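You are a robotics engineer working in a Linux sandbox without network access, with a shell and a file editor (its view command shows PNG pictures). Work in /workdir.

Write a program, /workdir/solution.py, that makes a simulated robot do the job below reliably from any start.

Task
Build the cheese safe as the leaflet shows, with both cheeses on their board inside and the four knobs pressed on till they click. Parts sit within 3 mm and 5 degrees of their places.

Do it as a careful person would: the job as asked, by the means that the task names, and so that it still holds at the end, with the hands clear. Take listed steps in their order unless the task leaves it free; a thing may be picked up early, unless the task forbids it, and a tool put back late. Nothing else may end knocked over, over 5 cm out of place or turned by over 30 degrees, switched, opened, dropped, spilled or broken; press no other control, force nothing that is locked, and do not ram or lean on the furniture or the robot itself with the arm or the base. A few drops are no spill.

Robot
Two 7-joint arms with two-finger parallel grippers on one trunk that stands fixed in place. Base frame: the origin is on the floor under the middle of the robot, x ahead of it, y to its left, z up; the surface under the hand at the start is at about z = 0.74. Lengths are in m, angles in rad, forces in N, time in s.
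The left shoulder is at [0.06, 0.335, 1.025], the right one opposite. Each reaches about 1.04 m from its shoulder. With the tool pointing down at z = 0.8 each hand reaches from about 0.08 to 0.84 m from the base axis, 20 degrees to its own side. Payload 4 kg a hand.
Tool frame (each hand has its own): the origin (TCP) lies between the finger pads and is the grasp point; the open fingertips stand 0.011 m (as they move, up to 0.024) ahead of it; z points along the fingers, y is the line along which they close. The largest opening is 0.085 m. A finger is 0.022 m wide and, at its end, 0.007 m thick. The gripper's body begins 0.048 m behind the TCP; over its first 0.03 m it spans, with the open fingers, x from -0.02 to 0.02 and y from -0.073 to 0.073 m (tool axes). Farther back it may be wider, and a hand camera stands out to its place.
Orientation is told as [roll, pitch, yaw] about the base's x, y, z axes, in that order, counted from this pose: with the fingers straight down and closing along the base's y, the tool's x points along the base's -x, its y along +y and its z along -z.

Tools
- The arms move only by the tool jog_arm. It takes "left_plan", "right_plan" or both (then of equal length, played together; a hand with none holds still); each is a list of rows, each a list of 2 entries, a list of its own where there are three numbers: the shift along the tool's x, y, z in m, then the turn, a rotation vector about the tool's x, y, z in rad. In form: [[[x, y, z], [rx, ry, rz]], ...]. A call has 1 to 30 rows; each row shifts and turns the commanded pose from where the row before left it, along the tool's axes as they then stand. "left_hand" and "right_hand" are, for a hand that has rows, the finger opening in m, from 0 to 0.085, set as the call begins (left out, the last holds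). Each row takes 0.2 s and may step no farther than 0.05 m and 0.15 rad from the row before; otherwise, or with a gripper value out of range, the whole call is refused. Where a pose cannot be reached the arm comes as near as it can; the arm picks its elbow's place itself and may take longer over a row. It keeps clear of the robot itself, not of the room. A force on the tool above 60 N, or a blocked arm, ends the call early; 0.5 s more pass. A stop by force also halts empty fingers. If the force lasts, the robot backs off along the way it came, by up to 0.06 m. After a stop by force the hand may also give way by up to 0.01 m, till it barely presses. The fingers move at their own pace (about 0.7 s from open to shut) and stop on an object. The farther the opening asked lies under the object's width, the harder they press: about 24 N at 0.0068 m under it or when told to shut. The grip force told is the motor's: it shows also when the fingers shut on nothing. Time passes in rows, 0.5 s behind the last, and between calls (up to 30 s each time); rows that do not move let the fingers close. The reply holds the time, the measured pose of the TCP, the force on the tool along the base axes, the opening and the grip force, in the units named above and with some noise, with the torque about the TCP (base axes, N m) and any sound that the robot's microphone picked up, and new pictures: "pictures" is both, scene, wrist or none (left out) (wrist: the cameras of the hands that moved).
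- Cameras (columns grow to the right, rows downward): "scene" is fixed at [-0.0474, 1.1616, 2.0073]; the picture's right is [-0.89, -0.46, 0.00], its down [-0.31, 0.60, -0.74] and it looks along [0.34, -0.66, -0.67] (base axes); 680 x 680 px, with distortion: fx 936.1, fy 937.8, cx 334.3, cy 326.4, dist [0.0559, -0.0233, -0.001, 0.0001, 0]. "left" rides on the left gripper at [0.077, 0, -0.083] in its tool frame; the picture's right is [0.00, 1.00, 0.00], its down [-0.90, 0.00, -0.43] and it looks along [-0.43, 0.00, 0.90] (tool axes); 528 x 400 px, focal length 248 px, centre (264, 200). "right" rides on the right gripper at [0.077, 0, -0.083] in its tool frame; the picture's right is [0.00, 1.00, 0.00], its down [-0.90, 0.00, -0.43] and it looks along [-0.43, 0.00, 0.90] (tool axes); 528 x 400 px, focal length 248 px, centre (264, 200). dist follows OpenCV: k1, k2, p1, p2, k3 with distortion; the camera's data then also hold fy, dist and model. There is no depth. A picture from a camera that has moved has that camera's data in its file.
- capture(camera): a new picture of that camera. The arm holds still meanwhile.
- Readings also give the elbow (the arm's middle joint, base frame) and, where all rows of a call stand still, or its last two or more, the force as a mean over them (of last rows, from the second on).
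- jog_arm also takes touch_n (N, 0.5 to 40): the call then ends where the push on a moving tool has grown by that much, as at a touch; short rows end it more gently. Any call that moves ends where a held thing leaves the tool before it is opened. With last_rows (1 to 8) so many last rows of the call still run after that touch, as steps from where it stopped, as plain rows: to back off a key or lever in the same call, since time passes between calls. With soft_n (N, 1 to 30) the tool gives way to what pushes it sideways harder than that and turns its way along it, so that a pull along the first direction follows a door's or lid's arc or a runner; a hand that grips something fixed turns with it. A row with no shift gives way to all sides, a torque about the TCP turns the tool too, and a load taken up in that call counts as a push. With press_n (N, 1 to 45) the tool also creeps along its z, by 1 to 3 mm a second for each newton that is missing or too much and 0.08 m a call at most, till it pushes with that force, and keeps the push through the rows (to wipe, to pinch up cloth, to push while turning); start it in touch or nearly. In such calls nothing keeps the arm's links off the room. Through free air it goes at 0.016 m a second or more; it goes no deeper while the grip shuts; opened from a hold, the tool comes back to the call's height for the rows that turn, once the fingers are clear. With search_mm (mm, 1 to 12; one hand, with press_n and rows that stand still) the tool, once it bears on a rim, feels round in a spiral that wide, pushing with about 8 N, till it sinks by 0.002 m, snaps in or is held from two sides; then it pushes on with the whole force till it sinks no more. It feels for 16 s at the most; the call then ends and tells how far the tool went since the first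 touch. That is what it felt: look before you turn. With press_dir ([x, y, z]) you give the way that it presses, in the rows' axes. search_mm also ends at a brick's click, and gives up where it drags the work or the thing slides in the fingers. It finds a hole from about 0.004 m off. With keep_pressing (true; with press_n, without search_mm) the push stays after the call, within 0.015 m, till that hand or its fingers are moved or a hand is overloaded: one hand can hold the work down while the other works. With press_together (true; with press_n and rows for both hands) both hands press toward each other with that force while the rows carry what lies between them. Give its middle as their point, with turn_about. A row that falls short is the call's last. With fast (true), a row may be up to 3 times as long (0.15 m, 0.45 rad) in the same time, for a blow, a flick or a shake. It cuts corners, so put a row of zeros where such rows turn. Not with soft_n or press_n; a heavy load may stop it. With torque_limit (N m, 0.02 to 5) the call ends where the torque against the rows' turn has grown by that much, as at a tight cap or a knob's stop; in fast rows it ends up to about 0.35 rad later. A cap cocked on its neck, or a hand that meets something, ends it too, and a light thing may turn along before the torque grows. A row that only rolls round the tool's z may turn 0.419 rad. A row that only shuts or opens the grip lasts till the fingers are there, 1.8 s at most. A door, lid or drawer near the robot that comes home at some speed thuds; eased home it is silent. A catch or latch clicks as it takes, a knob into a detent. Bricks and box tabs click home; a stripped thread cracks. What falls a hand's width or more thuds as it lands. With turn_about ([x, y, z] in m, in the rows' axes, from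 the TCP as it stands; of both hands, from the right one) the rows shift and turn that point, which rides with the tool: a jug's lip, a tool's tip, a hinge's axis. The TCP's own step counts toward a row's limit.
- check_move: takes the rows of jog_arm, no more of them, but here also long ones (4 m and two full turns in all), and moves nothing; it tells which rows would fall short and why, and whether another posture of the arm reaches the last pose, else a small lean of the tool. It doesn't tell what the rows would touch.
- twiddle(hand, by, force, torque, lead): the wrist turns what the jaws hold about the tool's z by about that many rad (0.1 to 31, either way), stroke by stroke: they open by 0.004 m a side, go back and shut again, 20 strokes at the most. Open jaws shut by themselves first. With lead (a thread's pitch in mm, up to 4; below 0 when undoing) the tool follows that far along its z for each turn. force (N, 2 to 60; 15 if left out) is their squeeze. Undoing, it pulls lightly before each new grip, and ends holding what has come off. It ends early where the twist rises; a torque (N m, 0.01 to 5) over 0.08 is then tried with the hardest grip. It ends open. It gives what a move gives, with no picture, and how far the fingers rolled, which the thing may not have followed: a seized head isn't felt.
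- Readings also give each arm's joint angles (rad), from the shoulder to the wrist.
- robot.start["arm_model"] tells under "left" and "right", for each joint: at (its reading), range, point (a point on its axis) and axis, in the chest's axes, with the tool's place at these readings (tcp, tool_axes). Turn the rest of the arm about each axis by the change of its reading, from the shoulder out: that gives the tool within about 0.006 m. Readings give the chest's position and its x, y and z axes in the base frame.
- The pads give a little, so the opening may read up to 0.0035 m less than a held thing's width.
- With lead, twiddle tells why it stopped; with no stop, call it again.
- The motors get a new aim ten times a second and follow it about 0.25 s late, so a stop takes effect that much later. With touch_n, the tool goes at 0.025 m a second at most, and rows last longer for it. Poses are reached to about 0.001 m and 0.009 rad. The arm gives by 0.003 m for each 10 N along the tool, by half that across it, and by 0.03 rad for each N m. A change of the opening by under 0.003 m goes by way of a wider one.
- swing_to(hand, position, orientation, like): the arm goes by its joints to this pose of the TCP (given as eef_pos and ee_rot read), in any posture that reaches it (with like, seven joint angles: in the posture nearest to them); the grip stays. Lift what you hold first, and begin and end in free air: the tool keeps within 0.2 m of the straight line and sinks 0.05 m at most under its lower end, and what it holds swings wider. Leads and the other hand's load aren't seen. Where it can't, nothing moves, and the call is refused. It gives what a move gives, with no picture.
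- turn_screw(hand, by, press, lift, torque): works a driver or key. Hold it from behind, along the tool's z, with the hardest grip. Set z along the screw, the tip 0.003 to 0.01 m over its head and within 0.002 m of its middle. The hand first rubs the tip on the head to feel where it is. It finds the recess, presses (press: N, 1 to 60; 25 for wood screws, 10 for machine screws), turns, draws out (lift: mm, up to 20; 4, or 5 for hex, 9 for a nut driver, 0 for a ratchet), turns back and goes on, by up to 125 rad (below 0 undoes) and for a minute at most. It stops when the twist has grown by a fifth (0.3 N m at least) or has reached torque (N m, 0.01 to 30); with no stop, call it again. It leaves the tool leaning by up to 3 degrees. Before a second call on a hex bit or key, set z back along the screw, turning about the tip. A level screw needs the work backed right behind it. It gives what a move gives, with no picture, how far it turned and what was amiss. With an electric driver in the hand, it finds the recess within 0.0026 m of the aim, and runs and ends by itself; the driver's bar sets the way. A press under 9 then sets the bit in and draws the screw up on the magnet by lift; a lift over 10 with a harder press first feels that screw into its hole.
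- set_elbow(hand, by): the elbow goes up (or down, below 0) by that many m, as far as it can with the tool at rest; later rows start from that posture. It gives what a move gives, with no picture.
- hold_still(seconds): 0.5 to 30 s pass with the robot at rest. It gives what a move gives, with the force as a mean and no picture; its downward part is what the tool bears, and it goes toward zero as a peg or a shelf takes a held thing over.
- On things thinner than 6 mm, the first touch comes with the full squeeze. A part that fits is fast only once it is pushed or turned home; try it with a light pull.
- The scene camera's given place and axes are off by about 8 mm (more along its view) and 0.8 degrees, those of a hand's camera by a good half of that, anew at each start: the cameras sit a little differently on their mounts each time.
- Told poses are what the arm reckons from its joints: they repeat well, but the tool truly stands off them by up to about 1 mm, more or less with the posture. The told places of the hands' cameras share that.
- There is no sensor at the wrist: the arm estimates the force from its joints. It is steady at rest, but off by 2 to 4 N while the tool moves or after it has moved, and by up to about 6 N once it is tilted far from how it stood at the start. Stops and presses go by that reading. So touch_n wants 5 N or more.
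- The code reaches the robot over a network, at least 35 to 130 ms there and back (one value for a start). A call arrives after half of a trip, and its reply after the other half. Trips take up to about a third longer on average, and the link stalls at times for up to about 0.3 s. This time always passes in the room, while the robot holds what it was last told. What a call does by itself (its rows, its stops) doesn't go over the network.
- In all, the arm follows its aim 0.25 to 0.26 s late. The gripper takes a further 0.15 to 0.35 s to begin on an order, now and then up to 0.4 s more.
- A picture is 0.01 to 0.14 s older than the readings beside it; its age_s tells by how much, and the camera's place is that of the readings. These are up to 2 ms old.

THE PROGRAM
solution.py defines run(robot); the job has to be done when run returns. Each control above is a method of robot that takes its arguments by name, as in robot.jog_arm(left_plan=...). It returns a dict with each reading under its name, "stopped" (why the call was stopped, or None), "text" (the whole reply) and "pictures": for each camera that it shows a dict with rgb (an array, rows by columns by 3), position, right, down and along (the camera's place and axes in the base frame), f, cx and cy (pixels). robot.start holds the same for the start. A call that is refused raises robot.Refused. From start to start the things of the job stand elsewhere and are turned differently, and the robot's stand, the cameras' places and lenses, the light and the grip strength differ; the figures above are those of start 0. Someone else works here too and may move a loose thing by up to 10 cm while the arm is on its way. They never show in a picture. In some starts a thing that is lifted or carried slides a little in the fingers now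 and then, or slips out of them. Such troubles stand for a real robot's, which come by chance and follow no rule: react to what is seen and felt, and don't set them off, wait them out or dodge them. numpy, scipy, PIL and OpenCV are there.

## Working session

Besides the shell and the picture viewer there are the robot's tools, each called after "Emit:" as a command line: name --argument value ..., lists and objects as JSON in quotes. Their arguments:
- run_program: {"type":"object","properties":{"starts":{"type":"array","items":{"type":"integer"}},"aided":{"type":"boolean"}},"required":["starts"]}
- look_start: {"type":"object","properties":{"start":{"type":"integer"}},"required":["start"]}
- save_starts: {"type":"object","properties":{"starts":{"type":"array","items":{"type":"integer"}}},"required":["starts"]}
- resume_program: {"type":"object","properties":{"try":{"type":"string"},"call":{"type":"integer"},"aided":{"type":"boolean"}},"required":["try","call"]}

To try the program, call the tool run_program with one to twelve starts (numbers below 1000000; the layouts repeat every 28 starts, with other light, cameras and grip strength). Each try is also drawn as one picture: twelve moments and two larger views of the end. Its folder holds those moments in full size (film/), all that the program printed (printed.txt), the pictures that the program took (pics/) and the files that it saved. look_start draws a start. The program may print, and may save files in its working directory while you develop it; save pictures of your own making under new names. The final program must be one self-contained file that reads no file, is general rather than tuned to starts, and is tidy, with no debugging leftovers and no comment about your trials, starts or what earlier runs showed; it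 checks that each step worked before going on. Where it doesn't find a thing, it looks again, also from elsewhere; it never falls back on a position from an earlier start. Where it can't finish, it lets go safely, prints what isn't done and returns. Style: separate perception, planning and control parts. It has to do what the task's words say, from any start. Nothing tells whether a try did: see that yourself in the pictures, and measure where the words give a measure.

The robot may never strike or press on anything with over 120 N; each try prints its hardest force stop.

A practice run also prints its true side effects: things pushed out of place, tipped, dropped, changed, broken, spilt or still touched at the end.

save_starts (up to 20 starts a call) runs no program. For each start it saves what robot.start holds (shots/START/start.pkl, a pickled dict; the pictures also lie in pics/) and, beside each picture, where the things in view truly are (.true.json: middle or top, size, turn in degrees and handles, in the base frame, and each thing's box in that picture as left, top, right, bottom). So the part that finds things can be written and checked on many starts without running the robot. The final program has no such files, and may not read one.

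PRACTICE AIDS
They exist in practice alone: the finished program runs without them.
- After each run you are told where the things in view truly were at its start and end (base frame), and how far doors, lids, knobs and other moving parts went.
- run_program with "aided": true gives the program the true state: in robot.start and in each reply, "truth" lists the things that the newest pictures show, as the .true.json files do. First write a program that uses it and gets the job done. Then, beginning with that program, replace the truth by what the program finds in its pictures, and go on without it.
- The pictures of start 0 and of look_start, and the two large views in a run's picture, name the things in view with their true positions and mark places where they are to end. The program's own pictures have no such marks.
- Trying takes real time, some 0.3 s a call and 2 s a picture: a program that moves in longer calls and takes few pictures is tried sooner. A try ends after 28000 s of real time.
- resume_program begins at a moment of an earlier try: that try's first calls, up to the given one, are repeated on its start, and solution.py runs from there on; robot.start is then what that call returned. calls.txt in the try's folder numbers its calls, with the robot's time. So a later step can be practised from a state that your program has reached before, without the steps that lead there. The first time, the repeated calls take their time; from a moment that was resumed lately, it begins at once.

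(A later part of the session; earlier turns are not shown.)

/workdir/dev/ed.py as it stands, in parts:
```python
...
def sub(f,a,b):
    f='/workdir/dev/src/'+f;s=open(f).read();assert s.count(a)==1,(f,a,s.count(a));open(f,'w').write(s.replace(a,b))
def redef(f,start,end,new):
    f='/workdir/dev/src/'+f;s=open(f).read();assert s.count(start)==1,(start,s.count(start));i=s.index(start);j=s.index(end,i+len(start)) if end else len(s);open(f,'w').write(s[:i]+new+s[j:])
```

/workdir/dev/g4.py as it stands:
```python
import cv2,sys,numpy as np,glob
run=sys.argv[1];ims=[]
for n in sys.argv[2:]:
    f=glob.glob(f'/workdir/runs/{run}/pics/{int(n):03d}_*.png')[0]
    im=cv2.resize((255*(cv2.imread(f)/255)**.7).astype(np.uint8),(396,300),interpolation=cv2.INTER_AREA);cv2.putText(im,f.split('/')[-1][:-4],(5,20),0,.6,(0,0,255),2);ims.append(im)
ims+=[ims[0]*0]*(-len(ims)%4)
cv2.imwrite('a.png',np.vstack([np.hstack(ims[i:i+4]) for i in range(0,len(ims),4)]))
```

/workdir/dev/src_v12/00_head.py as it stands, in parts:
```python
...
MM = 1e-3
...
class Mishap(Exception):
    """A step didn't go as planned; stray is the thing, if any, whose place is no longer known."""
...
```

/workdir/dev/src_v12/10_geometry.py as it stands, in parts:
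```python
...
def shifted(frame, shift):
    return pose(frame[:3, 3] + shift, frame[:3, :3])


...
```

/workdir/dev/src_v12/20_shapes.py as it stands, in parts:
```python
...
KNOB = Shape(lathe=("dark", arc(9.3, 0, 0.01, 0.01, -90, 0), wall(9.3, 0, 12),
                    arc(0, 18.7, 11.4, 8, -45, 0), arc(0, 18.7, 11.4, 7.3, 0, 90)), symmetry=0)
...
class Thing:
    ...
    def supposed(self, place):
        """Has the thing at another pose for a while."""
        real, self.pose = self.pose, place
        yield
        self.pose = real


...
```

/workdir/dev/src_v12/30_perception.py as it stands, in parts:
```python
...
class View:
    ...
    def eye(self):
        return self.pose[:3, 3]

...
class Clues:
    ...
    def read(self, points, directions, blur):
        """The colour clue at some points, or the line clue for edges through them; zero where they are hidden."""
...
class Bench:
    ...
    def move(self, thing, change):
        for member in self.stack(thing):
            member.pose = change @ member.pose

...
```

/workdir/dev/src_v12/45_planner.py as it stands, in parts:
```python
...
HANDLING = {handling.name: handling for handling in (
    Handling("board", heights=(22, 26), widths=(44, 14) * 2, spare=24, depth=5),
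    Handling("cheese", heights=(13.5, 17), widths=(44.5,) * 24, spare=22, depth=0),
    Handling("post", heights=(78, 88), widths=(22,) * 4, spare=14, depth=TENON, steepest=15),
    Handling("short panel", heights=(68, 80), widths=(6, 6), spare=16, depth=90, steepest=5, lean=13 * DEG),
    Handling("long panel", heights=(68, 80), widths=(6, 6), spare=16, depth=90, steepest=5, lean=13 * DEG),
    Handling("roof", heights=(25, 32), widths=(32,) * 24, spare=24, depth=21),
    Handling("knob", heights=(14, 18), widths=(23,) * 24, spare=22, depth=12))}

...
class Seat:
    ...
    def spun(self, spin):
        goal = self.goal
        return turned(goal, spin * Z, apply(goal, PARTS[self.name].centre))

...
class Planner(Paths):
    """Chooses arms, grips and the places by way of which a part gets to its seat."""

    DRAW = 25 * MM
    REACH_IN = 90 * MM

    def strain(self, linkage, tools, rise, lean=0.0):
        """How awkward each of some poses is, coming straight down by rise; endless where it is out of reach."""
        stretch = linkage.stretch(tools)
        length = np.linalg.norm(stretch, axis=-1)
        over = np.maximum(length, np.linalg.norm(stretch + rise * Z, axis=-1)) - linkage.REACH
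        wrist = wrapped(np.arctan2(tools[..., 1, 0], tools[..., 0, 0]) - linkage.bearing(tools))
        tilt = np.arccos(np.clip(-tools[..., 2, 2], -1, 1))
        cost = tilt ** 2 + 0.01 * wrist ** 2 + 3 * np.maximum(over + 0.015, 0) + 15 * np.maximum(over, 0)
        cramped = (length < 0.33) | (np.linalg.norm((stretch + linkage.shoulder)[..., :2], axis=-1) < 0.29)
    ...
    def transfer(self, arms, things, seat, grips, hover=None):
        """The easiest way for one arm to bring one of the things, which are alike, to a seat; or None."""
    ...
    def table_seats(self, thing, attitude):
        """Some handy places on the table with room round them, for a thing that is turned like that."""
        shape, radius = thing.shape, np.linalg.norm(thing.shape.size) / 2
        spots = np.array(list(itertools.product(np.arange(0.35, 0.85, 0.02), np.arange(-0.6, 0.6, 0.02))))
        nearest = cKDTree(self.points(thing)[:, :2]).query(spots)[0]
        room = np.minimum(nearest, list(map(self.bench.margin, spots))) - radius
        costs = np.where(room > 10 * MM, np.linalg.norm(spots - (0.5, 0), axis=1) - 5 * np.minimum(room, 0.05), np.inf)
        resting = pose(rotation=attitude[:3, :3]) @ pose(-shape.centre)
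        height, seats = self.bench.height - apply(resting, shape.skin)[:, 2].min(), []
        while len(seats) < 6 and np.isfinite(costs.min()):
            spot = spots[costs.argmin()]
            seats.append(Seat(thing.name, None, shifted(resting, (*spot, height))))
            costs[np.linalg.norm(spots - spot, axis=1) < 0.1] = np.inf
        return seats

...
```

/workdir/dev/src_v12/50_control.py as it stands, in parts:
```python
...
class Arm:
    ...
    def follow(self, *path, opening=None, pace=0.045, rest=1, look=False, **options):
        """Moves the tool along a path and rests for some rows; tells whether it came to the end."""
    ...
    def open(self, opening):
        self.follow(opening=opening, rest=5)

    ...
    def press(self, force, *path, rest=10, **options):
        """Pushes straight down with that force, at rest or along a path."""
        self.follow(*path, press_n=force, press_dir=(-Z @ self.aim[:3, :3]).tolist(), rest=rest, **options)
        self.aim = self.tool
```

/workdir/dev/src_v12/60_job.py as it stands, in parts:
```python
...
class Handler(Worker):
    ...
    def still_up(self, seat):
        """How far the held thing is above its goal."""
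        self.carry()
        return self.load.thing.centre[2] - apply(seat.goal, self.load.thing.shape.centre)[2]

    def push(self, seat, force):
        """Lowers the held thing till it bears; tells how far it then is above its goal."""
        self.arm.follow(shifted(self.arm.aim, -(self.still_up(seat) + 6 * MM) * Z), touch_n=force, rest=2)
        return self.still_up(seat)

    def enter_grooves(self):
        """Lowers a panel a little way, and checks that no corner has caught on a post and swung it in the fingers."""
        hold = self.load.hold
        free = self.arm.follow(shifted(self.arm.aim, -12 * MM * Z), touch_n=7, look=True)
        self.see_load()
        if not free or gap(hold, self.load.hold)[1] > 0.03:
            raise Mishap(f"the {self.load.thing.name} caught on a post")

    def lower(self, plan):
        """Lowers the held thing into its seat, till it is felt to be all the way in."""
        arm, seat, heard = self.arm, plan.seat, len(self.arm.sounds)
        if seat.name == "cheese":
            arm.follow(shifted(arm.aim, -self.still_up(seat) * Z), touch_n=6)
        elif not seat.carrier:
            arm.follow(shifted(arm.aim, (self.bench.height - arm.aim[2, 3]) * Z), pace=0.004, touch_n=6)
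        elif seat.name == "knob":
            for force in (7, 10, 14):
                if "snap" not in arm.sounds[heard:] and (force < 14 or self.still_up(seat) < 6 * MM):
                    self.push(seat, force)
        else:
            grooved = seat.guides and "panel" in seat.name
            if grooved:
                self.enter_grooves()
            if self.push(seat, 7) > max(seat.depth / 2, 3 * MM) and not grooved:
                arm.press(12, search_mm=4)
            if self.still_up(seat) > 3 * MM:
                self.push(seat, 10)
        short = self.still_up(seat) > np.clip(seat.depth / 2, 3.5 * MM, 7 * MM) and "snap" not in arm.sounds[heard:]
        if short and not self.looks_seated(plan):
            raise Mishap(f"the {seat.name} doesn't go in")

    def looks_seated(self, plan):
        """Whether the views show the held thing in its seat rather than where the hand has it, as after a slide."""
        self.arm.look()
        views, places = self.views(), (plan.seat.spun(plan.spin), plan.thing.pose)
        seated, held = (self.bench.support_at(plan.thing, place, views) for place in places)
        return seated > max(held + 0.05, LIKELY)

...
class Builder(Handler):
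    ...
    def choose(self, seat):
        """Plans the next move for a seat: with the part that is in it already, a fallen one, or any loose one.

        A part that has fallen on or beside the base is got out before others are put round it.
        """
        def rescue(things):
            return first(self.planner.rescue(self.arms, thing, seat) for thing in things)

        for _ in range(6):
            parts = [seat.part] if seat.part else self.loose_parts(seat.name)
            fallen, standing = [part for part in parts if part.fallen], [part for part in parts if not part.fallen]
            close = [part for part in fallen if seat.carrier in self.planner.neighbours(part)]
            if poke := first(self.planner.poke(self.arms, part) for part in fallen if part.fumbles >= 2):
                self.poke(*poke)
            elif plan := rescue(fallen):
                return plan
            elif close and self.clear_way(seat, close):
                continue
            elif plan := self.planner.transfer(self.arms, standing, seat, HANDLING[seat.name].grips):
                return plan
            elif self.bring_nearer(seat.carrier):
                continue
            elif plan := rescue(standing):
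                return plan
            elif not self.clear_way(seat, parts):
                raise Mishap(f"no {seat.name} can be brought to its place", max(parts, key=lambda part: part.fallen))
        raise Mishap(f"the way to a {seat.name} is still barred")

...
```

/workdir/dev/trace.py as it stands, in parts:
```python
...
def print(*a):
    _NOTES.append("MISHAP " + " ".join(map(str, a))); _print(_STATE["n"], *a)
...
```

```bash
cd /workdir/dev; sed -n 480,700p src/45_planner.py; cat k1.py | head -120
```

```text
        room = np.minimum(nearest, list(map(self.bench.margin, spots))) - radius
        costs = np.where(room > 10 * MM, np.linalg.norm(spots - (0.5, 0), axis=1) - 5 * np.minimum(room, 0.05), np.inf)
        resting = pose(rotation=attitude[:3, :3]) @ pose(-shape.centre)
        height, seats = self.bench.height - apply(resting, shape.skin)[:, 2].min(), []
        while len(seats) < 6 and np.isfinite(costs.min()):
            spot = spots[costs.argmin()]
            seats.append(Seat(thing.name, None, shifted(resting, (*spot, height))))
            costs[np.linalg.norm(spots - spot, axis=1) < 0.1] = np.inf
        return seats

    def stowage(self, arm, load):
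        """How to put the thing in the hand aside; None if there is no room."""
        thing, slender = load.thing, load.thing.shape is POST or "panel" in load.thing.name
        standing = self.rack_seats(thing) if slender else self.table_seats(thing, np.eye(4))
        for seats in (standing, self.table_seats(thing, load.origin), self.table_seats(thing, thing.pose)):
            placings = [placing for seat in seats for placing in self.placings(arm, thing, seat, [load.actual])]
            if placings:
                return min(placings, key=lambda placing: placing.cost)
        return None

    def first_move(self, arms, thing, seat, relays=2):
        """How to begin bringing a thing to a seat, if need be by way of its rack, the other hand or the table."""
        handling, racked = HANDLING[thing.name], self.rack_seats(thing)
        if tilt_of(thing.pose) < 30 * DEG and (plan := self.transfer(arms, [thing], seat, handling.grips)):
            return plan
        if thing.holder:
            return first(self.transfer(arms, [thing], spare, handling.grips)
                         for spare in racked if spare.carrier is not thing.holder)
        if not any(self.picks(arm, thing, handling.relays) for arm in arms):
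            return None
        for target in [seat, *racked] if racked else ():
            if plan := self.handover(arms, thing, target):
                return plan
        stages, halfway = [(np.eye(4), 0)] if relays > 0 and not racked else [], [thing.pose]
        if thing.shape is CHEESE and tilt_of(thing.pose) > 150 * DEG:
            halfway = [pose(rotation=CHEESE_ON_SIDE) @ upright(yaw=quarter * np.pi / 2) for quarter in range(4)]
        for attitude, rest in stages + [(attitude, 1) for attitude in halfway if relays > 1 and thing.fallen]:
            for spare in self.table_seats(thing, attitude):
                if plan := self.transfer(arms, [thing], spare, handling.relays):
                    with thing.supposed(spare.spun(plan.spin)):
                        if self.first_move(arms, thing, seat, rest):
                            return plan
        return None

    def rescue(self, arms, thing, seat):
        """The first move for a thing that lies about, whichever way up it is best regarded; or None.

        A cheese is left upside down only where it can't be turned over.
        """
        plans = []
        for label in (thing.pose, thing.pose @ thing.shape.flip)[:1 + (thing.shape.reversible and thing.fallen)]:
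            with thing.supposed(label):
                if plan := self.first_move(arms, thing, seat):
                    plans.append((plan.cost + 2 * (plan.seat is not seat) + tilt_of(plan.seat.goal), label, plan))
            if plans and thing.shape is CHEESE:
                break
        _, thing.pose, plan = min(plans, key=lambda entry: entry[0], default=(0, thing.pose, None))
        return plan

    def runs(self, carrier, longest):
        """For each way in which a thing can slide freely over the table, its shifts by 1, 2, ... cm."""
        points = self.points(*self.bench.stack(carrier))

        def leeway(shift):
            place = shifted(carrier.pose, shift)
            margins = map(self.bench.margin, apply(place, box_corners(carrier.shape.boxes[0])))
            return min(box_distance(carrier.shape.boxes, apply(inverse(place), points)), *margins)

        least, lengths = min(12 * MM, leeway(0 * X) - MM), np.arange(0.01, longest + MM, 0.01)
        runs = (np.outer(lengths, turn(angle * DEG * Z) @ X) for angle in range(0, 360, 15))
        runs = (list(itertools.takewhile(lambda shift: leeway(shift) > least, run)) for run in runs)
        return [run for run in runs if run]

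    def nudges(self, thing, way):
        """Where shut fingers may be set down to move a thing that way: behind it, or on a flat panel's gauze."""
        dragged = "panel" in thing.name and abs(thing.pose[2, 1]) > 0.8
        if dragged:
            along = way @ thing.pose[:3, :3] * (X + Z)
            inside = np.min((thing.shape.size / 2 - 25 * MM)[::2] / (np.abs(along[::2]) + 1e-9))
            spot = apply(thing.pose, thing.shape.centre + inside * along) + 3 * MM * Z
        else:
            spot = thing.centre + way * (np.min((thing.skin - thing.centre) @ way) - 18 * MM)
            spot[2] = thing.skin[:, 2].min()
        tools = [hand_pose(spot + (4 + 10 * np.cos(pitch) + 11 * abs(np.sin(pitch))) * MM * Z, heading, pitch)
                 for heading in np.arange(0, 360, 15) * DEG for pitch in np.arange(-54, 55, 18) * DEG]
        return [Grip(inverse(thing.pose) @ tool, 0, 2 * MM, outward=int(dragged)) for tool in tools]

    def poke(self, arms, thing):
        """How shut fingers can get a thing that no grip takes into the open: their pick and the shift; or None.

        It has to be better off there, unless it has been fumbled where it lies.
        """
        points, floor = self.points(thing), thing.skin[:, 2].min()

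        def awkwardness(shift):
            spot = (thing.centre + shift)[:2]
            room = np.min(np.linalg.norm(points[:, :2] - spot, axis=1) - 0.4 * (points[:, 2] - floor))
            room = min(room - thing.shape.radii.max(), 0.03)
            beyond = max(min(np.linalg.norm(spot - arm.linkage.shoulder[:2]) for arm in arms) - 0.7, 0)
            return np.linalg.norm(spot - (0.55, 0)) + 12 * beyond - 8 * room - self.bench.margin(spot) / 4

        def pushes(run):
            way = unit(run[0])
            for pick in itertools.chain(*(self.picks(arm, thing, self.nudges(thing, way)) for arm in arms)):
                for shift in run[1:]:
                    place = shifted(thing.pose, shift + 10 * MM * way)
                    if np.isinf(self.crowding(pick.arm, thing, place, pick.grip, 0, None)):
                        break
                    if thing.fumbles or awkwardness(shift) < awkwardness(0 * X) - 0.03:
                        yield awkwardness(shift) + 0.03 * pick.cost, pick, shift

        best, rated = (np.inf, None, None), [(min(map(awkwardness, run)), run) for run in self.runs(thing, 0.12)]
        for least, run in sorted(rated, key=lambda entry: entry[0]):
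            if least < best[0] - 0.03:
                best = min([best, *pushes(run)], key=lambda push: push[0])
        return best[1] and best[1:]

    def base_shift(self, arms, base, seats):
        """How to slide the base so that the arms can fill all the seats; no shift where they can as it stands."""
        tools = [np.array([seat.spun(spin) for spin in seat.spins])[:, None]
                 @ np.array([grip.tool for grip in HANDLING[seat.name].grips]) for seat in seats]

        def hardest(shift):
            return max(min(self.strain(arm.linkage, pose(shift) @ poses, seat.hover).min() for arm in arms)
                       for seat, poses in zip(seats, tools))

        if hardest(0 * X) < 0.45:
            return 0 * X
        nearer = [shift for run in self.runs(base, 0.16) for shift in run if shift[0] < 0]
        return min([0 * X, *nearer], key=lambda shift: min(hardest(shift), 9) + 2 * np.linalg.norm(shift))

    def way_clearing(self, arms, things, seat, racks):
        """A rack and a shift of it after which one of the things can be brought to the seat with ease; or None."""
        def cost(rack, shift):
            self.bench.move(rack, pose(shift))
            plans = (self.first_move(arms, thing, seat, int(thing.fallen)) for thing in things)
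            least = min((plan.cost for plan in plans if plan), default=np.inf)
            self.bench.move(rack, pose(-shift))
            return least

        near = [rack for rack in racks if min(np.linalg.norm(thing.centre - rack.centre) for thing in things) < 0.3]
        for steps in (4, 7, 10):
            options = [(cost(rack, run[-1]), rack, run[-1]) for rack in near for run in self.runs(rack, steps / 100)
                       if len(run) == steps]
            if options := [option for option in options if np.isfinite(option[0])]:
                return min(options, key=lambda option: option[0])[1:]
        return None

    def neighbours(self, thing):
        """The things that are near or tall enough to hinder a hand at a part, the worst first."""
        plan, floor = cKDTree(thing.skin[:, :2]), thing.skin[:, 2].min()
        rooms = {other: np.min(plan.query(other.skin[:, :2])[0] - 0.4 * (other.skin[:, 2] - floor))
                 for other in self.bench.besides(thing)}
        return [other for other in sorted(rooms, key=rooms.get) if rooms[other] < 0.05]

    def removal(self, arms, part, point):
        """How to put a standing part well away from a point; or None."""
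        spares = self.rack_seats(part) or self.table_seats(part, np.eye(4))
        return first(self.transfer(arms, [part], spare, HANDLING[part.name].grips)
                     for spare in spares if np.linalg.norm(spare.goal[:3, 3] - point) > 0.05 + part.shape.size[0] / 2)

    def retreat(self, carrier, point):
        """How to slide the base or a rack away from a point, rather nearer than farther; no shift if it can't be."""
        away = unit((carrier.centre - point) * (X + Y)) - 0.4 * X
        return max([0 * X, *(run[-1] for run in self.runs(carrier, 0.08) if len(run) > 2)], key=away.dot)


def first(results):
    """The first result that is something, or None."""
    return next(filter(None, results), None)


def easiest(options, count=10):
    """The first few options that are possible at all, by their cost."""
    possible = (option for option in options if np.isfinite(option.cost))
    return sorted(itertools.islice(possible, count), key=lambda option: option.cost)
# offline: the whole job on a kinematic fake robot, with random drops; perception is told the truth
from p1 import *
import lib, traceback
G=lib.__dict__
class Refused(Exception): pass
class Fake:
    Refused=Refused
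    def __init__(s,layout):
        s.start=dict(pickle.load(open(f'/workdir/shots/{layout}/start.pkl','rb')));s.start['pictures']={}
        s.L={k:A(s.start,k).linkage for k in('left','right')};s.q={k:np.array(s.start[k+'_joint angles']) for k in s.L}
        s.aim={k:s.L[k].forward(s.q[k])[0] for k in s.L};s.w={k:.085 for k in s.L};s.notes=[];s.job=None;s.calls=0
    def reply(s,stopped=None):
        o={'stopped':stopped}
        for k,L in s.L.items():
            T=L.forward(s.q[k])[0];o.update({k+'_eef_pos':T[:3,3],k+'_ee_rot':Rotation.from_matrix(T[:3,:3]@Arm.DOWN).as_euler('xyz'),k+'_joint angles':s.q[k],k+'_force':[0,0,0],k+'_width':s.w[k],k+'_finger_force':0})
        return o
    def check(s,k,T,what):
        J=s.job;B=J.bench;load=J.load;skip=[load and load.thing,getattr(J,'target',None)]
        pts=np.vstack([t.skin for t in B.things if t not in skip]);boxes=hand_boxes(round(s.w[k],3))
        if box_distance(boxes,apply(inverse(T),pts),2*MM)<-1.5*MM:
            t=min((t for t in B.things if t not in skip),key=lambda t:box_distance(boxes,apply(inverse(T),t.skin)));s.note(f'HIT {what} {t.name}')
        if apply(T,np.vstack([box_corners(b) for b in boxes]))[:,2].min()<B.height-2*MM: s.note('HIT table') if 'panel' not in getattr(J,'target').name else 0
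    def note(s,t):
        if t not in s.notes[-3:]: s.notes.append(t)
    def jog_arm(s,**kw):
        s.calls+=1;k='left' if 'left_plan' in kw else 'right';L=s.L[k]
        if k+'_hand' in kw: s.w[k]=kw[k+'_hand'] or getattr(s.job,'width',0)
        for i,(d,r) in enumerate(kw[k+'_plan']):
            assert np.linalg.norm(d)<=.05 and np.linalg.norm(r)<=.15
            s.aim[k]=s.aim[k]@pose(d,turn(r));q=L.solve(s.aim[k],s.q[k])
            if q is None or np.any((q<L.low)|(q>L.high)):
                q=L.posture(s.aim[k]) if q is not None and abs(q[6])<L.high[6] else None
                if q is None: s.note('SHORT');s.aim[k]=L.forward(s.q[k])[0];return s.reply()
            s.q[k]=q
            if np.any(d) or np.any(r): s.check(k,s.aim[k],'jog')
        return s.reply()
    def swing_to(s,hand,position,orientation,like):
        s.calls+=1;L=s.L[hand];old=s.q[hand];s.q[hand]=np.array(like);s.aim[hand]=L.forward(s.q[hand])[0];s.check(hand,s.aim[hand],'swing');return s.reply()
    def hold_still(s,**kw): return s.reply()
ok=lambda *a,**k:Fit(np.eye(4),.9,100,True)
Bench.track=Bench.track_held=Bench.discord=ok;Bench.track_guide=Bench.face_grooves=Bench.face_top=lambda *a:None
class NoView: told=np.eye(4)
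Arm.view=NoView();Arm.holds=lambda s,w:True;Arm.grip_gently=lambda s,w:s.shut()
def review(s,views,d=0):
    for t in s.things: t.astray=False
    return []
Bench.review=review
def lower(s,plan): s.arm.follow(shifted(s.arm.aim,-s.still_up(plan.seat)*Z));s.arm.sounds.append('snap')
Handler.lower=lower
_reach=Handler.reach
def reach(s,pick):
    s.target=pick.thing;s.width=pick.grip.width;_reach(s,pick)
Handler.reach=reach
_rescue=Planner.rescue
def rescue(s,arms,thing,seat):
    was=thing.pose;plan=_rescue(s,arms,thing,seat)
    if thing.shape is CHEESE and not np.allclose(was,thing.pose): G['print']('RELABEL')
    elif plan and os.environ.get('V'): G['print'](f'p{np.arctan2(plan.grip.pads[2,0],-plan.grip.pads[2,2])/DEG:.0f}>t{tilt_of(plan.seat.goal)/DEG:.0f} c{plan.cost:.1f}')
    return plan
Planner.rescue=rescue
def lying(thing,rng):
    n=thing.name;yaw=turn(rng.uniform(0,6.3)*Z)
    tilt={'post':90,'short panel':90,'long panel':90,'knob':rng.choice([83,83,83,0]),'cheese':rng.choice([106,180])}.get(n,0)
    return yaw@turn(tilt*DEG*X)@turn((rng.integers(4)*np.pi/2 if n=='post' else 0)*Z)
def drop(J,thing,spot,rng):
    B=J.bench
    for i in range(300):
        R=lying(thing,rng);at=spot[:2]+rng.normal(size=2)*(.02+i*4e-4);P=pose((*at,0),R)@pose(-thing.shape.centre);P=shifted(P,(B.height-apply(P,thing.shape.skin)[:,2].min())*Z)
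        pts=apply(P,thing.shape.skin)
        if B.margin(at)>.04 and all(box_distance(t.shape.boxes,apply(inverse(t.pose),pts))>MM and box_distance(thing.shape.boxes,apply(inverse(P),t.skin))>MM for t in B.things if t is not thing):
            thing.pose=P;thing.fallen=tilt_of(P)>.2;thing.holder=None;return
def trial(layout,seed,names,rate=1):
    rng=np.random.default_rng(seed);R=Fake(layout);J=R.job=Builder(R);B=bench_of(layout);J.bench=J.planner.bench=B
    if len(B.named('knob'))<4:
        k=Thing('knob',KNOB,np.eye(4));B.things.append(k)
        while True:
            drop(J,k,np.array([.55,0.]),rng)
            if not k.fallen: break
    J.seats=leaflet_seats(B.named('base')[0]);results=[]
    G['print']=lambda *a:R.note(' '.join(map(str,a)))
    for seat in J.seats:
        R.notes=[];t0=time.time();steps=[];saved=[(t,t.pose.copy(),t.holder) for t in B.things]
        try:
            if seat is J.seats[1]: J.bring_nearer(seat.carrier)
            plan=J.choose(seat);saved=[(t,t.pose.copy(),t.holder) for t in B.things];th=plan.thing;dropped=seat.name in names and rng.random()<rate
            if dropped:
                u=rng.random();drop(J,th,th.centre*(1-u)+seat.goal[:3,3]*u,rng);where=f'{th.centre[:2].round(2)} yaw {np.degrees(np.arctan2(th.pose[1,2],th.pose[0,2])):.0f} t{tilt_of(th.pose)/DEG:.0f}';keep=[(t.name,t.pose.copy()) for t in B.things]
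                J.look_round(th,th.centre)
            if dropped or not names:
                others=[t for t in J.loose_parts(seat.name) if t is not th];J.loose_parts=lambda name,f=Builder.loose_parts:[t for t in f(J,name) if not dropped or t not in others]
                for _ in range(5):
                    try: J.fill(seat);steps.append('+')
                    except Mishap as m: steps.append(str(m));J.load=None;review(B,[]);J.take_stock()
                    if seat.done or 'can be brought' in steps[-1]: break
                del J.loose_parts
                if not seat.done or R.notes or os.environ.get('V'): print(layout,seed,seat.name,where if dropped else '','OK' if seat.done else 'FAIL',steps,R.notes,f'{time.time()-t0:.0f}s',flush=True)
                if not seat.done and dropped: pickle.dump((layout,keep,[t.holder and B.things.index(t.holder) for t in B.things],B.things.index(th),J.seats.index(seat),B.outline),open(f'/tmp/fail/{layout}_{seed}_{J.seats.index(seat)}.pkl','wb'))
                results.append((seat.name,seat.done,len(steps)))
        except Exception: print(layout,seed,seat.name,traceback.format_exc()[-700:]);return results
        if not seat.done:
            for t,p,h in saved: t.pose,t.holder=p,h
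            th.pose,th.holder,th.fallen,seat.part,seat.done=seat.goal,seat.carrier,False,th,True
    return results
if __name__=='__main__':
    names=[n for n in sys.argv[1].split(',') if n];out=[]
    for s in map(int,sys.argv[3:]): out+=trial(s,int(sys.argv[2])*100+s,names)
    for n in PARTS:
        r=[x for x in out if x[0]==n]
        if r: print(n,sum(x[1] for x in r),'/',len(r),'steps',np.bincount([x[2] for x in r if x[1]]))
```

```bash
cd /workdir/dev; python g4.py 040_start269 384 389 400 402 404 408 410 415 421 427 432 434 437 439 444 450 457 461 463 466
```

```text
(no output)
```

View /workdir/dev/a.png

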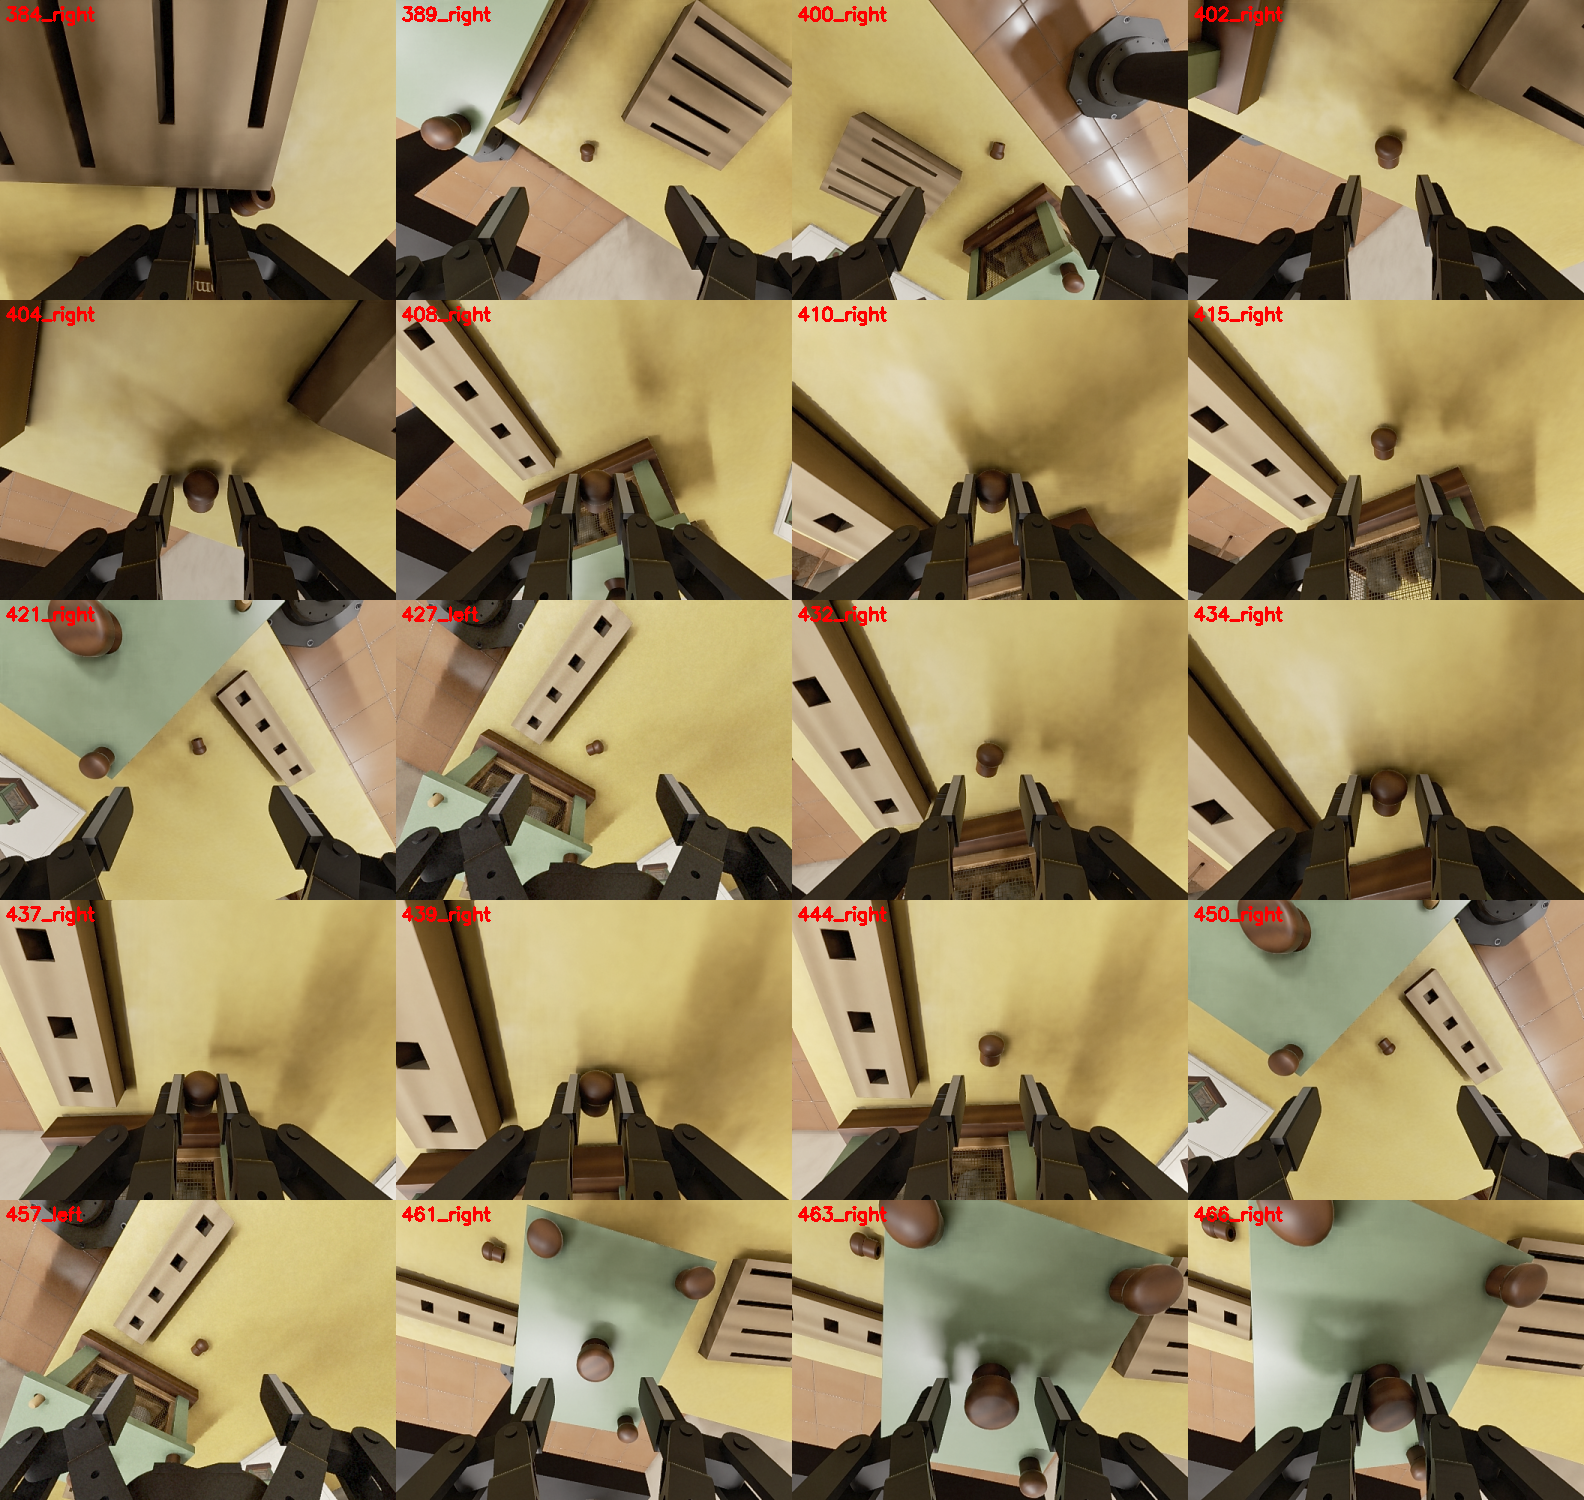

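```bash
cd /workdir/dev; cat > kn2.py <<'E'
import sys,glob,re
rows=[]
for d in sorted(sum((glob.glob(f'/workdir/runs/{r}_*') for r in sys.argv[1:]),[])):
    try: L=open(d+'/notes.txt').read().split('\nPLAN ')[1:]
    except: continue
    for b in L:
        if not b.startswith('knob') or '\nVIA' in b[:200]: continue
        head=b.split('\n')[0].split()
        parts=b.split('HOLD')
        if len(parts)<4: continue
        smp=[(re.findall(r'fit base\+\d+ v1 [\d.]+/(\d+)',p) or ['-'])[-1] for p in parts[:3]]
        ks=re.findall(r'fit knob\+0 v\d ([\d.]+/\d+)',parts[2])[-1]
        h=re.match(r' d\[(.*?)\]',parts[3]).group(1).split()
        pushes=[(m.group(1),'snap' in m.group(2)) for m in re.finditer(r'uch_n=(7|10|14) (.*)',parts[3])]
        res=''.join('S' if s else '.' for _,s in pushes[:3])
        rows.append((int(smp[0]) if smp[0]!='-' else 0,d[-3:],head[1][0],int(head[3]),smp,ks,h,res))
rows.sort()
for r in rows[:32]: print(*r)
print('others');
for r in rows[32:]:
    if r[-1]!='S': print(*r)
print(len(rows))
E
python kn2.py 025 026 029 032 034 036 038 039
```

```text
5 176 l 35 ['5', '5', '5'] 0.81/18 ['-1.4', '-0.9', '-0.5'] ..
16 204 l 35 ['16', '5', '5'] 0.83/22 ['-0.9', '-1.4', '0.3'] S
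21 120 l 35 ['21', '5', '4'] 0.82/9 ['-0.5', '-0.', '0.1'] S
29 192 l 30 ['29', '21', '14'] 0.85/22 ['-0.6', '1.4', '1.1'] S
31 248 l 30 ['31', '14', '9'] 0.91/19 ['-1.3', '-0.7', '-0.2'] S
32 220 l 30 ['32', '19', '10'] 0.72/19 ['-2.4', '-1.', '0.7'] ..
97 174 l 30 ['97', '91', '93'] 0.74/22 ['-1.3', '-1.5', '-0.8'] S
106 204 l 35 ['106', '108', '106'] 0.82/22 ['-0.3', '-1.2', '0.8'] S
107 186 l 25 ['107', '80', '67'] 0.79/30 ['-1.2', '0.8', '0.8'] S
121 202 l 30 ['121', '113', '118'] 0.92/20 ['0.2', '-0.3', '1.5'] S
130 127 l 0 ['130', '105', '82'] 0.66/41 ['0.4', '1.4', '1.3'] S
133 174 l 20 ['133', '126', '126'] 0.74/32 ['-0.3', '-1.1', '-1.1'] S
135 158 l 25 ['135', '112', '98'] 0.72/37 ['-1.2', '-1.2', '1.2'] S
142 160 l 5 ['142', '117', '103'] 0.70/45 ['0.9', '0.8', '-0.2'] S
143 160 r 25 ['143', '139', '137'] 0.78/34 ['-0.3', '0.2', '1.8'] S
143 163 l 0 ['143', '124', '97'] 0.75/47 ['-0.4', '1.2', '-0.6'] S
143 239 l 0 ['143', '121', '103'] 0.69/46 ['0.2', '0.4', '-0.2'] S
143 247 l 0 ['143', '115', '89'] 0.66/45 ['1.6', '-1.4', '-0.4'] S
144 249 l 0 ['144', '115', '95'] 0.79/50 ['1.2', '-0.1', '0.'] S
145 170 r 20 ['145', '130', '132'] 0.77/33 ['-0.1', '-0.2', '1.'] S
145 244 l 5 ['145', '123', '106'] 0.64/42 ['1.5', '1.3', '0.4'] S
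147 113 r 0 ['147', '133', '118'] 0.79/44 ['0.1', '-0.', '-0.9'] S
147 216 l 5 ['147', '112', '99'] 0.81/42 ['-1.', '-0.8', '-1.4'] S
147 219 l 0 ['147', '131', '103'] 0.72/43 ['-0.6', '-1.2', '-0.'] S
148 173 l 0 ['148', '130', '112'] 0.81/47 ['-1.1', '-1.5', '1.3'] S
149 216 l 25 ['149', '146', '147'] 0.83/33 ['-2.1', '-1.3', '0.6'] ..
151 175 r 20 ['151', '124', '126'] 0.83/38 ['0.3', '-0.2', '-1.1'] S
151 223 l 0 ['151', '134', '121'] 0.78/50 ['0.3', '-1.3', '-0.1'] S
151 243 l 0 ['151', '140', '124'] 0.84/51 ['0.2', '-0.7', '1.1'] S
152 152 l 20 ['152', '136', '126'] 0.82/35 ['0.6', '1.', '-0.2'] S
153 147 r 20 ['153', '135', '135'] 0.68/35 ['1.', '-0.2', '0.1'] S
153 179 l 0 ['153', '122', '98'] 0.70/43 ['0.', '1.2', '0.6'] S
others
163 157 r 0 ['163', '144', '127'] 0.77/47 ['-0.', '0.2', '0.1'] S..
168 216 l 20 ['168', '147', '130'] 0.62/32 ['-1.2', '-1.', '0.2'] .S
169 179 r -10 ['169', '142', '101'] 0.73/55 ['0.3', '-0.1', '0.3'] ..
241 176 l 35 ['241', '246', '233'] 0.86/20 ['-0.9', '-0.8', '-0.2'] S..
256
```

```bash
cd /workdir/dev; cat ed.py; cat > e1.py <<'E'
from ed import *
sub(P,'''widths=(23,) * 24, spare=22, depth=12))}''','''widths=(23,) * 24, spare=22, depth=12, steepest=20))}''')
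sub(P,'''        """Some handy places on the table with room round them, for a thing that is turned like that."""
        shape, radius = thing.shape, np.linalg.norm(thing.shape.size) / 2
''','''        """Some handy places on the table, with room round them and off tall things, for a thing turned like that."""
        shape, radius, points = thing.shape, np.linalg.norm(thing.shape.size) / 2, self.points(thing)
''')
sub(P,'''        nearest = cKDTree(self.points(thing)[:, :2]).query(spots)[0]
        room = np.minimum(nearest, list(map(self.bench.margin, spots))) - radius
        costs = np.where(room > 10 * MM, np.linalg.norm(spots - (0.5, 0), axis=1) - 5 * np.minimum(room, 0.05), np.inf)
''','''        nearest, tall = (cKDTree(points[points[:, 2] > self.bench.height + least, :2]).query(spots)[0]
                         for least in (-np.inf, 0.1))
        room = np.minimum(nearest, list(map(self.bench.margin, spots))) - radius
        costs = np.linalg.norm(spots - (0.5, 0), axis=1) - 5 * np.minimum(room, 0.05) - 2 * np.minimum(tall, 0.14)
        costs[room < 10 * MM] = np.inf
''')
sub(P,'''    def first_move(self, arms, thing, seat, relays=2):''','''    def detour(self, arms, plan):
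        """Where a knob would go on with a steep hand: a move to a place from which it is much easier; or None."""
        thing, grips, options = plan.thing, HANDLING["knob"].grips, []
        if thing.shape is KNOB and not thing.holder and plan.cost > self.DETOUR:
            for spare in self.table_seats(thing, np.eye(4)):
                if move := self.transfer(arms, [thing], spare, grips):
                    with thing.supposed(spare.spun(move.spin)):
                        rest = self.transfer(arms, [thing], plan.seat, grips)
                    if rest and rest.cost < plan.cost - self.DETOUR:
                        options.append((rest.cost + move.cost / 3, move))
        return min(options, key=lambda option: option[0], default=(0, None))[1]

    def first_move(self, arms, thing, seat, relays=2):''')
sub(P,'''    REACH_IN = 90 * MM
''','''    REACH_IN = 90 * MM
    DETOUR = 0.6
''')
sub(J,'''HANDLING[seat.name].grips):
                return plan
            elif self.bring_nearer''','''HANDLING[seat.name].grips):
                return self.planner.detour(self.arms, plan) or plan
            elif self.bring_nearer''')
redef(J,'    def lower(self, plan):','    def looks_seated','''    def click_on(self, seat):
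        """Presses a knob onto its dowel till it clicks; hardest only if the dowel is well in."""
        heard = len(self.arm.sounds)
        for force in (7, 10, 14):
            if force < 14 or self.still_up(seat) < 6 * MM:
                self.push(seat, force)
                if "snap" in self.arm.sounds[heard:]:
                    return
        raise Mishap("the knob doesn't click on")

    def lower(self, plan):
        """Lowers the held thing into its seat, till it is felt or heard to be all the way in."""
        arm, seat = self.arm, plan.seat
        if seat.name == "knob" and seat.carrier:
            return self.click_on(seat)
        if seat.name == "cheese":
            arm.follow(shifted(arm.aim, -self.still_up(seat) * Z), touch_n=6)
        elif not seat.carrier:
            arm.follow(shifted(arm.aim, (self.bench.height - arm.aim[2, 3]) * Z), pace=0.004, touch_n=6)
        else:
            grooved = seat.guides and "panel" in seat.name
            if grooved:
                self.enter_grooves()
            if self.push(seat, 7) > max(seat.depth / 2, 3 * MM) and not grooved:
                arm.press(12, search_mm=4)
            if self.still_up(seat) > 3 * MM:
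                self.push(seat, 10)
        if self.still_up(seat) > np.clip(seat.depth / 2, 3.5 * MM, 7 * MM) and not self.looks_seated(plan):
            raise Mishap(f"the {seat.name} doesn't go in")

''')
E
python e1.py; python lint.py; awk 'length>120' src/*.py; grep -n "snap" ../runs/03[2469]_*/notes.txt | wc -l; grep -n "def supposed" -A12 src/*.py; cat p1.py | head -40
```

```text
P='45_planner.py';J='60_job.py';V='30_perception.py';C='50_control.py';S='20_shapes.py';G='10_geometry.py';K='40_linkage.py';H='00_head.py'
def sub(f,a,b):
    f='/workdir/dev/src/'+f;s=open(f).read();assert s.count(a)==1,(f,a,s.count(a));open(f,'w').write(s.replace(a,b))
def redef(f,start,end,new):
    f='/workdir/dev/src/'+f;s=open(f).read();assert s.count(start)==1,(start,s.count(start));i=s.index(start);j=s.index(end,i+len(start)) if end else len(s);open(f,'w').write(s[:i]+new+s[j:])
unused ['_']
undefined set()
160
src/20_shapes.py:244:    def supposed(self, place):
src/20_shapes.py-245-        """Has the thing at another pose for a while."""
src/20_shapes.py-246-        real, self.pose = self.pose, place
src/20_shapes.py-247-        yield
src/20_shapes.py-248-        self.pose = real
src/20_shapes.py-249-
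src/20_shapes.py-250-
src/20_shapes.py-251-def kit(height):
src/20_shapes.py-252-    """The things of the job as they rest at first, in groups that stand together, each round the z axis."""
src/20_shapes.py-253-    def single(name, shape):
src/20_shapes.py-254-        return [Thing(name, shape, upright(z=height))]
src/20_shapes.py-255-
src/20_shapes.py-256-    posts, panels = single("post rack", POST_RACK), single("panel rack", PANEL_RACK)
# offline: plan the whole job on the true layouts
from lib import *
import sys,os
import collections
NAMES={'panel holder':'panel rack','post holder':'post rack','cheese safe base':'base','corner post':'post','short gauze panel':'short panel','long gauze panel':'long panel','cheese board':'board','small goat cheese':'cheese','cheese safe roof':'roof','wooden knob':'knob'}
def bench_of(s):
    B=Bench();B.outline=np.array([[.35,-.9],[1.15,-.9],[1.15,.7],[.35,.7]],np.float32)
    for t in truth(s):
        n=NAMES[t['name']];B.things.append(Thing(n,SHAPES[n],upright(*t['centre'][:2],t['foot_top_z'][0],t['yaw']*DEG)))
    P=B.named('post');c=np.mean([p.centre for p in P],0);d=max((p.centre-c for p in P),key=np.linalg.norm)
    r=Thing('post rack',POST_RACK,upright(*c[:2],.74,np.arctan2(d[1],d[0])));B.things.append(r)
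    for p in P:p.holder=r
    P=B.named('short panel','long panel');c=np.mean([p.centre for p in P],0);d=B.named('long panel')[0].centre-B.named('short panel')[0].centre
    r=Thing('panel rack',PANEL_RACK,upright(*c[:2],.74,np.arctan2(d[1],d[0])-np.pi/2));B.things.append(r)
    for p in P:p.holder=r
    for r in RUNS:
        if int(r.split('start')[1])%28==s:
            T,B.outline=pickle.load(open(f'/tmp/bench_{r}.pkl','rb'))
            B.things=[t for t in B.things if t.name!='knob']+[Thing(n,{'knob':KNOB,'leaflet':LEAFLET}[n],p) for n,p in T if n in('knob','leaflet')]
    return B
class A:
    def __init__(s,st,side):
        s.side=side;s.outward=1 if side=='left' else -1;s.linkage=Linkage(st['arm_model'][side],pose(st['chest position'],np.array(st['chest axes']).T))
def pitch(g): return np.degrees(np.arcsin(g.pads[2,0]))
def walk(s,visit):
    st=pickle.load(open(f'/workdir/shots/{s}/start.pkl','rb'));arms=[A(st,'left'),A(st,'right')];B=bench_of(s);P=Planner(B);base=B.named('base')[0];out=[];t0=time.time()
    seats=leaflet_seats(base)
    for seat in seats:
            G=HANDLING[seat.name].grips
            if seat is seats[1]:
                sh=P.base_shift(arms,base,seats[1:]);B.move(base,pose(sh));out.append(str((sh[:2]*1e3).round()) if sh.any() else '')
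            free=[t for t in B.named(seat.name) if t not in B.family(base)]
            if not free: continue
            T=P.transfer(arms,free,seat,G)
            if T is None:
                w=P.way_clearing(arms,free,seat,B.named('panel rack','post rack'))
                if w: B.move(w[0],pose(w[1]));out.append(f'[{w[0].name} {(w[1]*1e3).round()}]');T=P.transfer(arms,free,seat,G)
            if T is None: out.append(seat.name[:2]+':NONE');th=free[0]
            else: th=T.thing;out.append(visit(P,arms,T))
            th.pose=seat.goal;th.holder=base;seat.part=th
```

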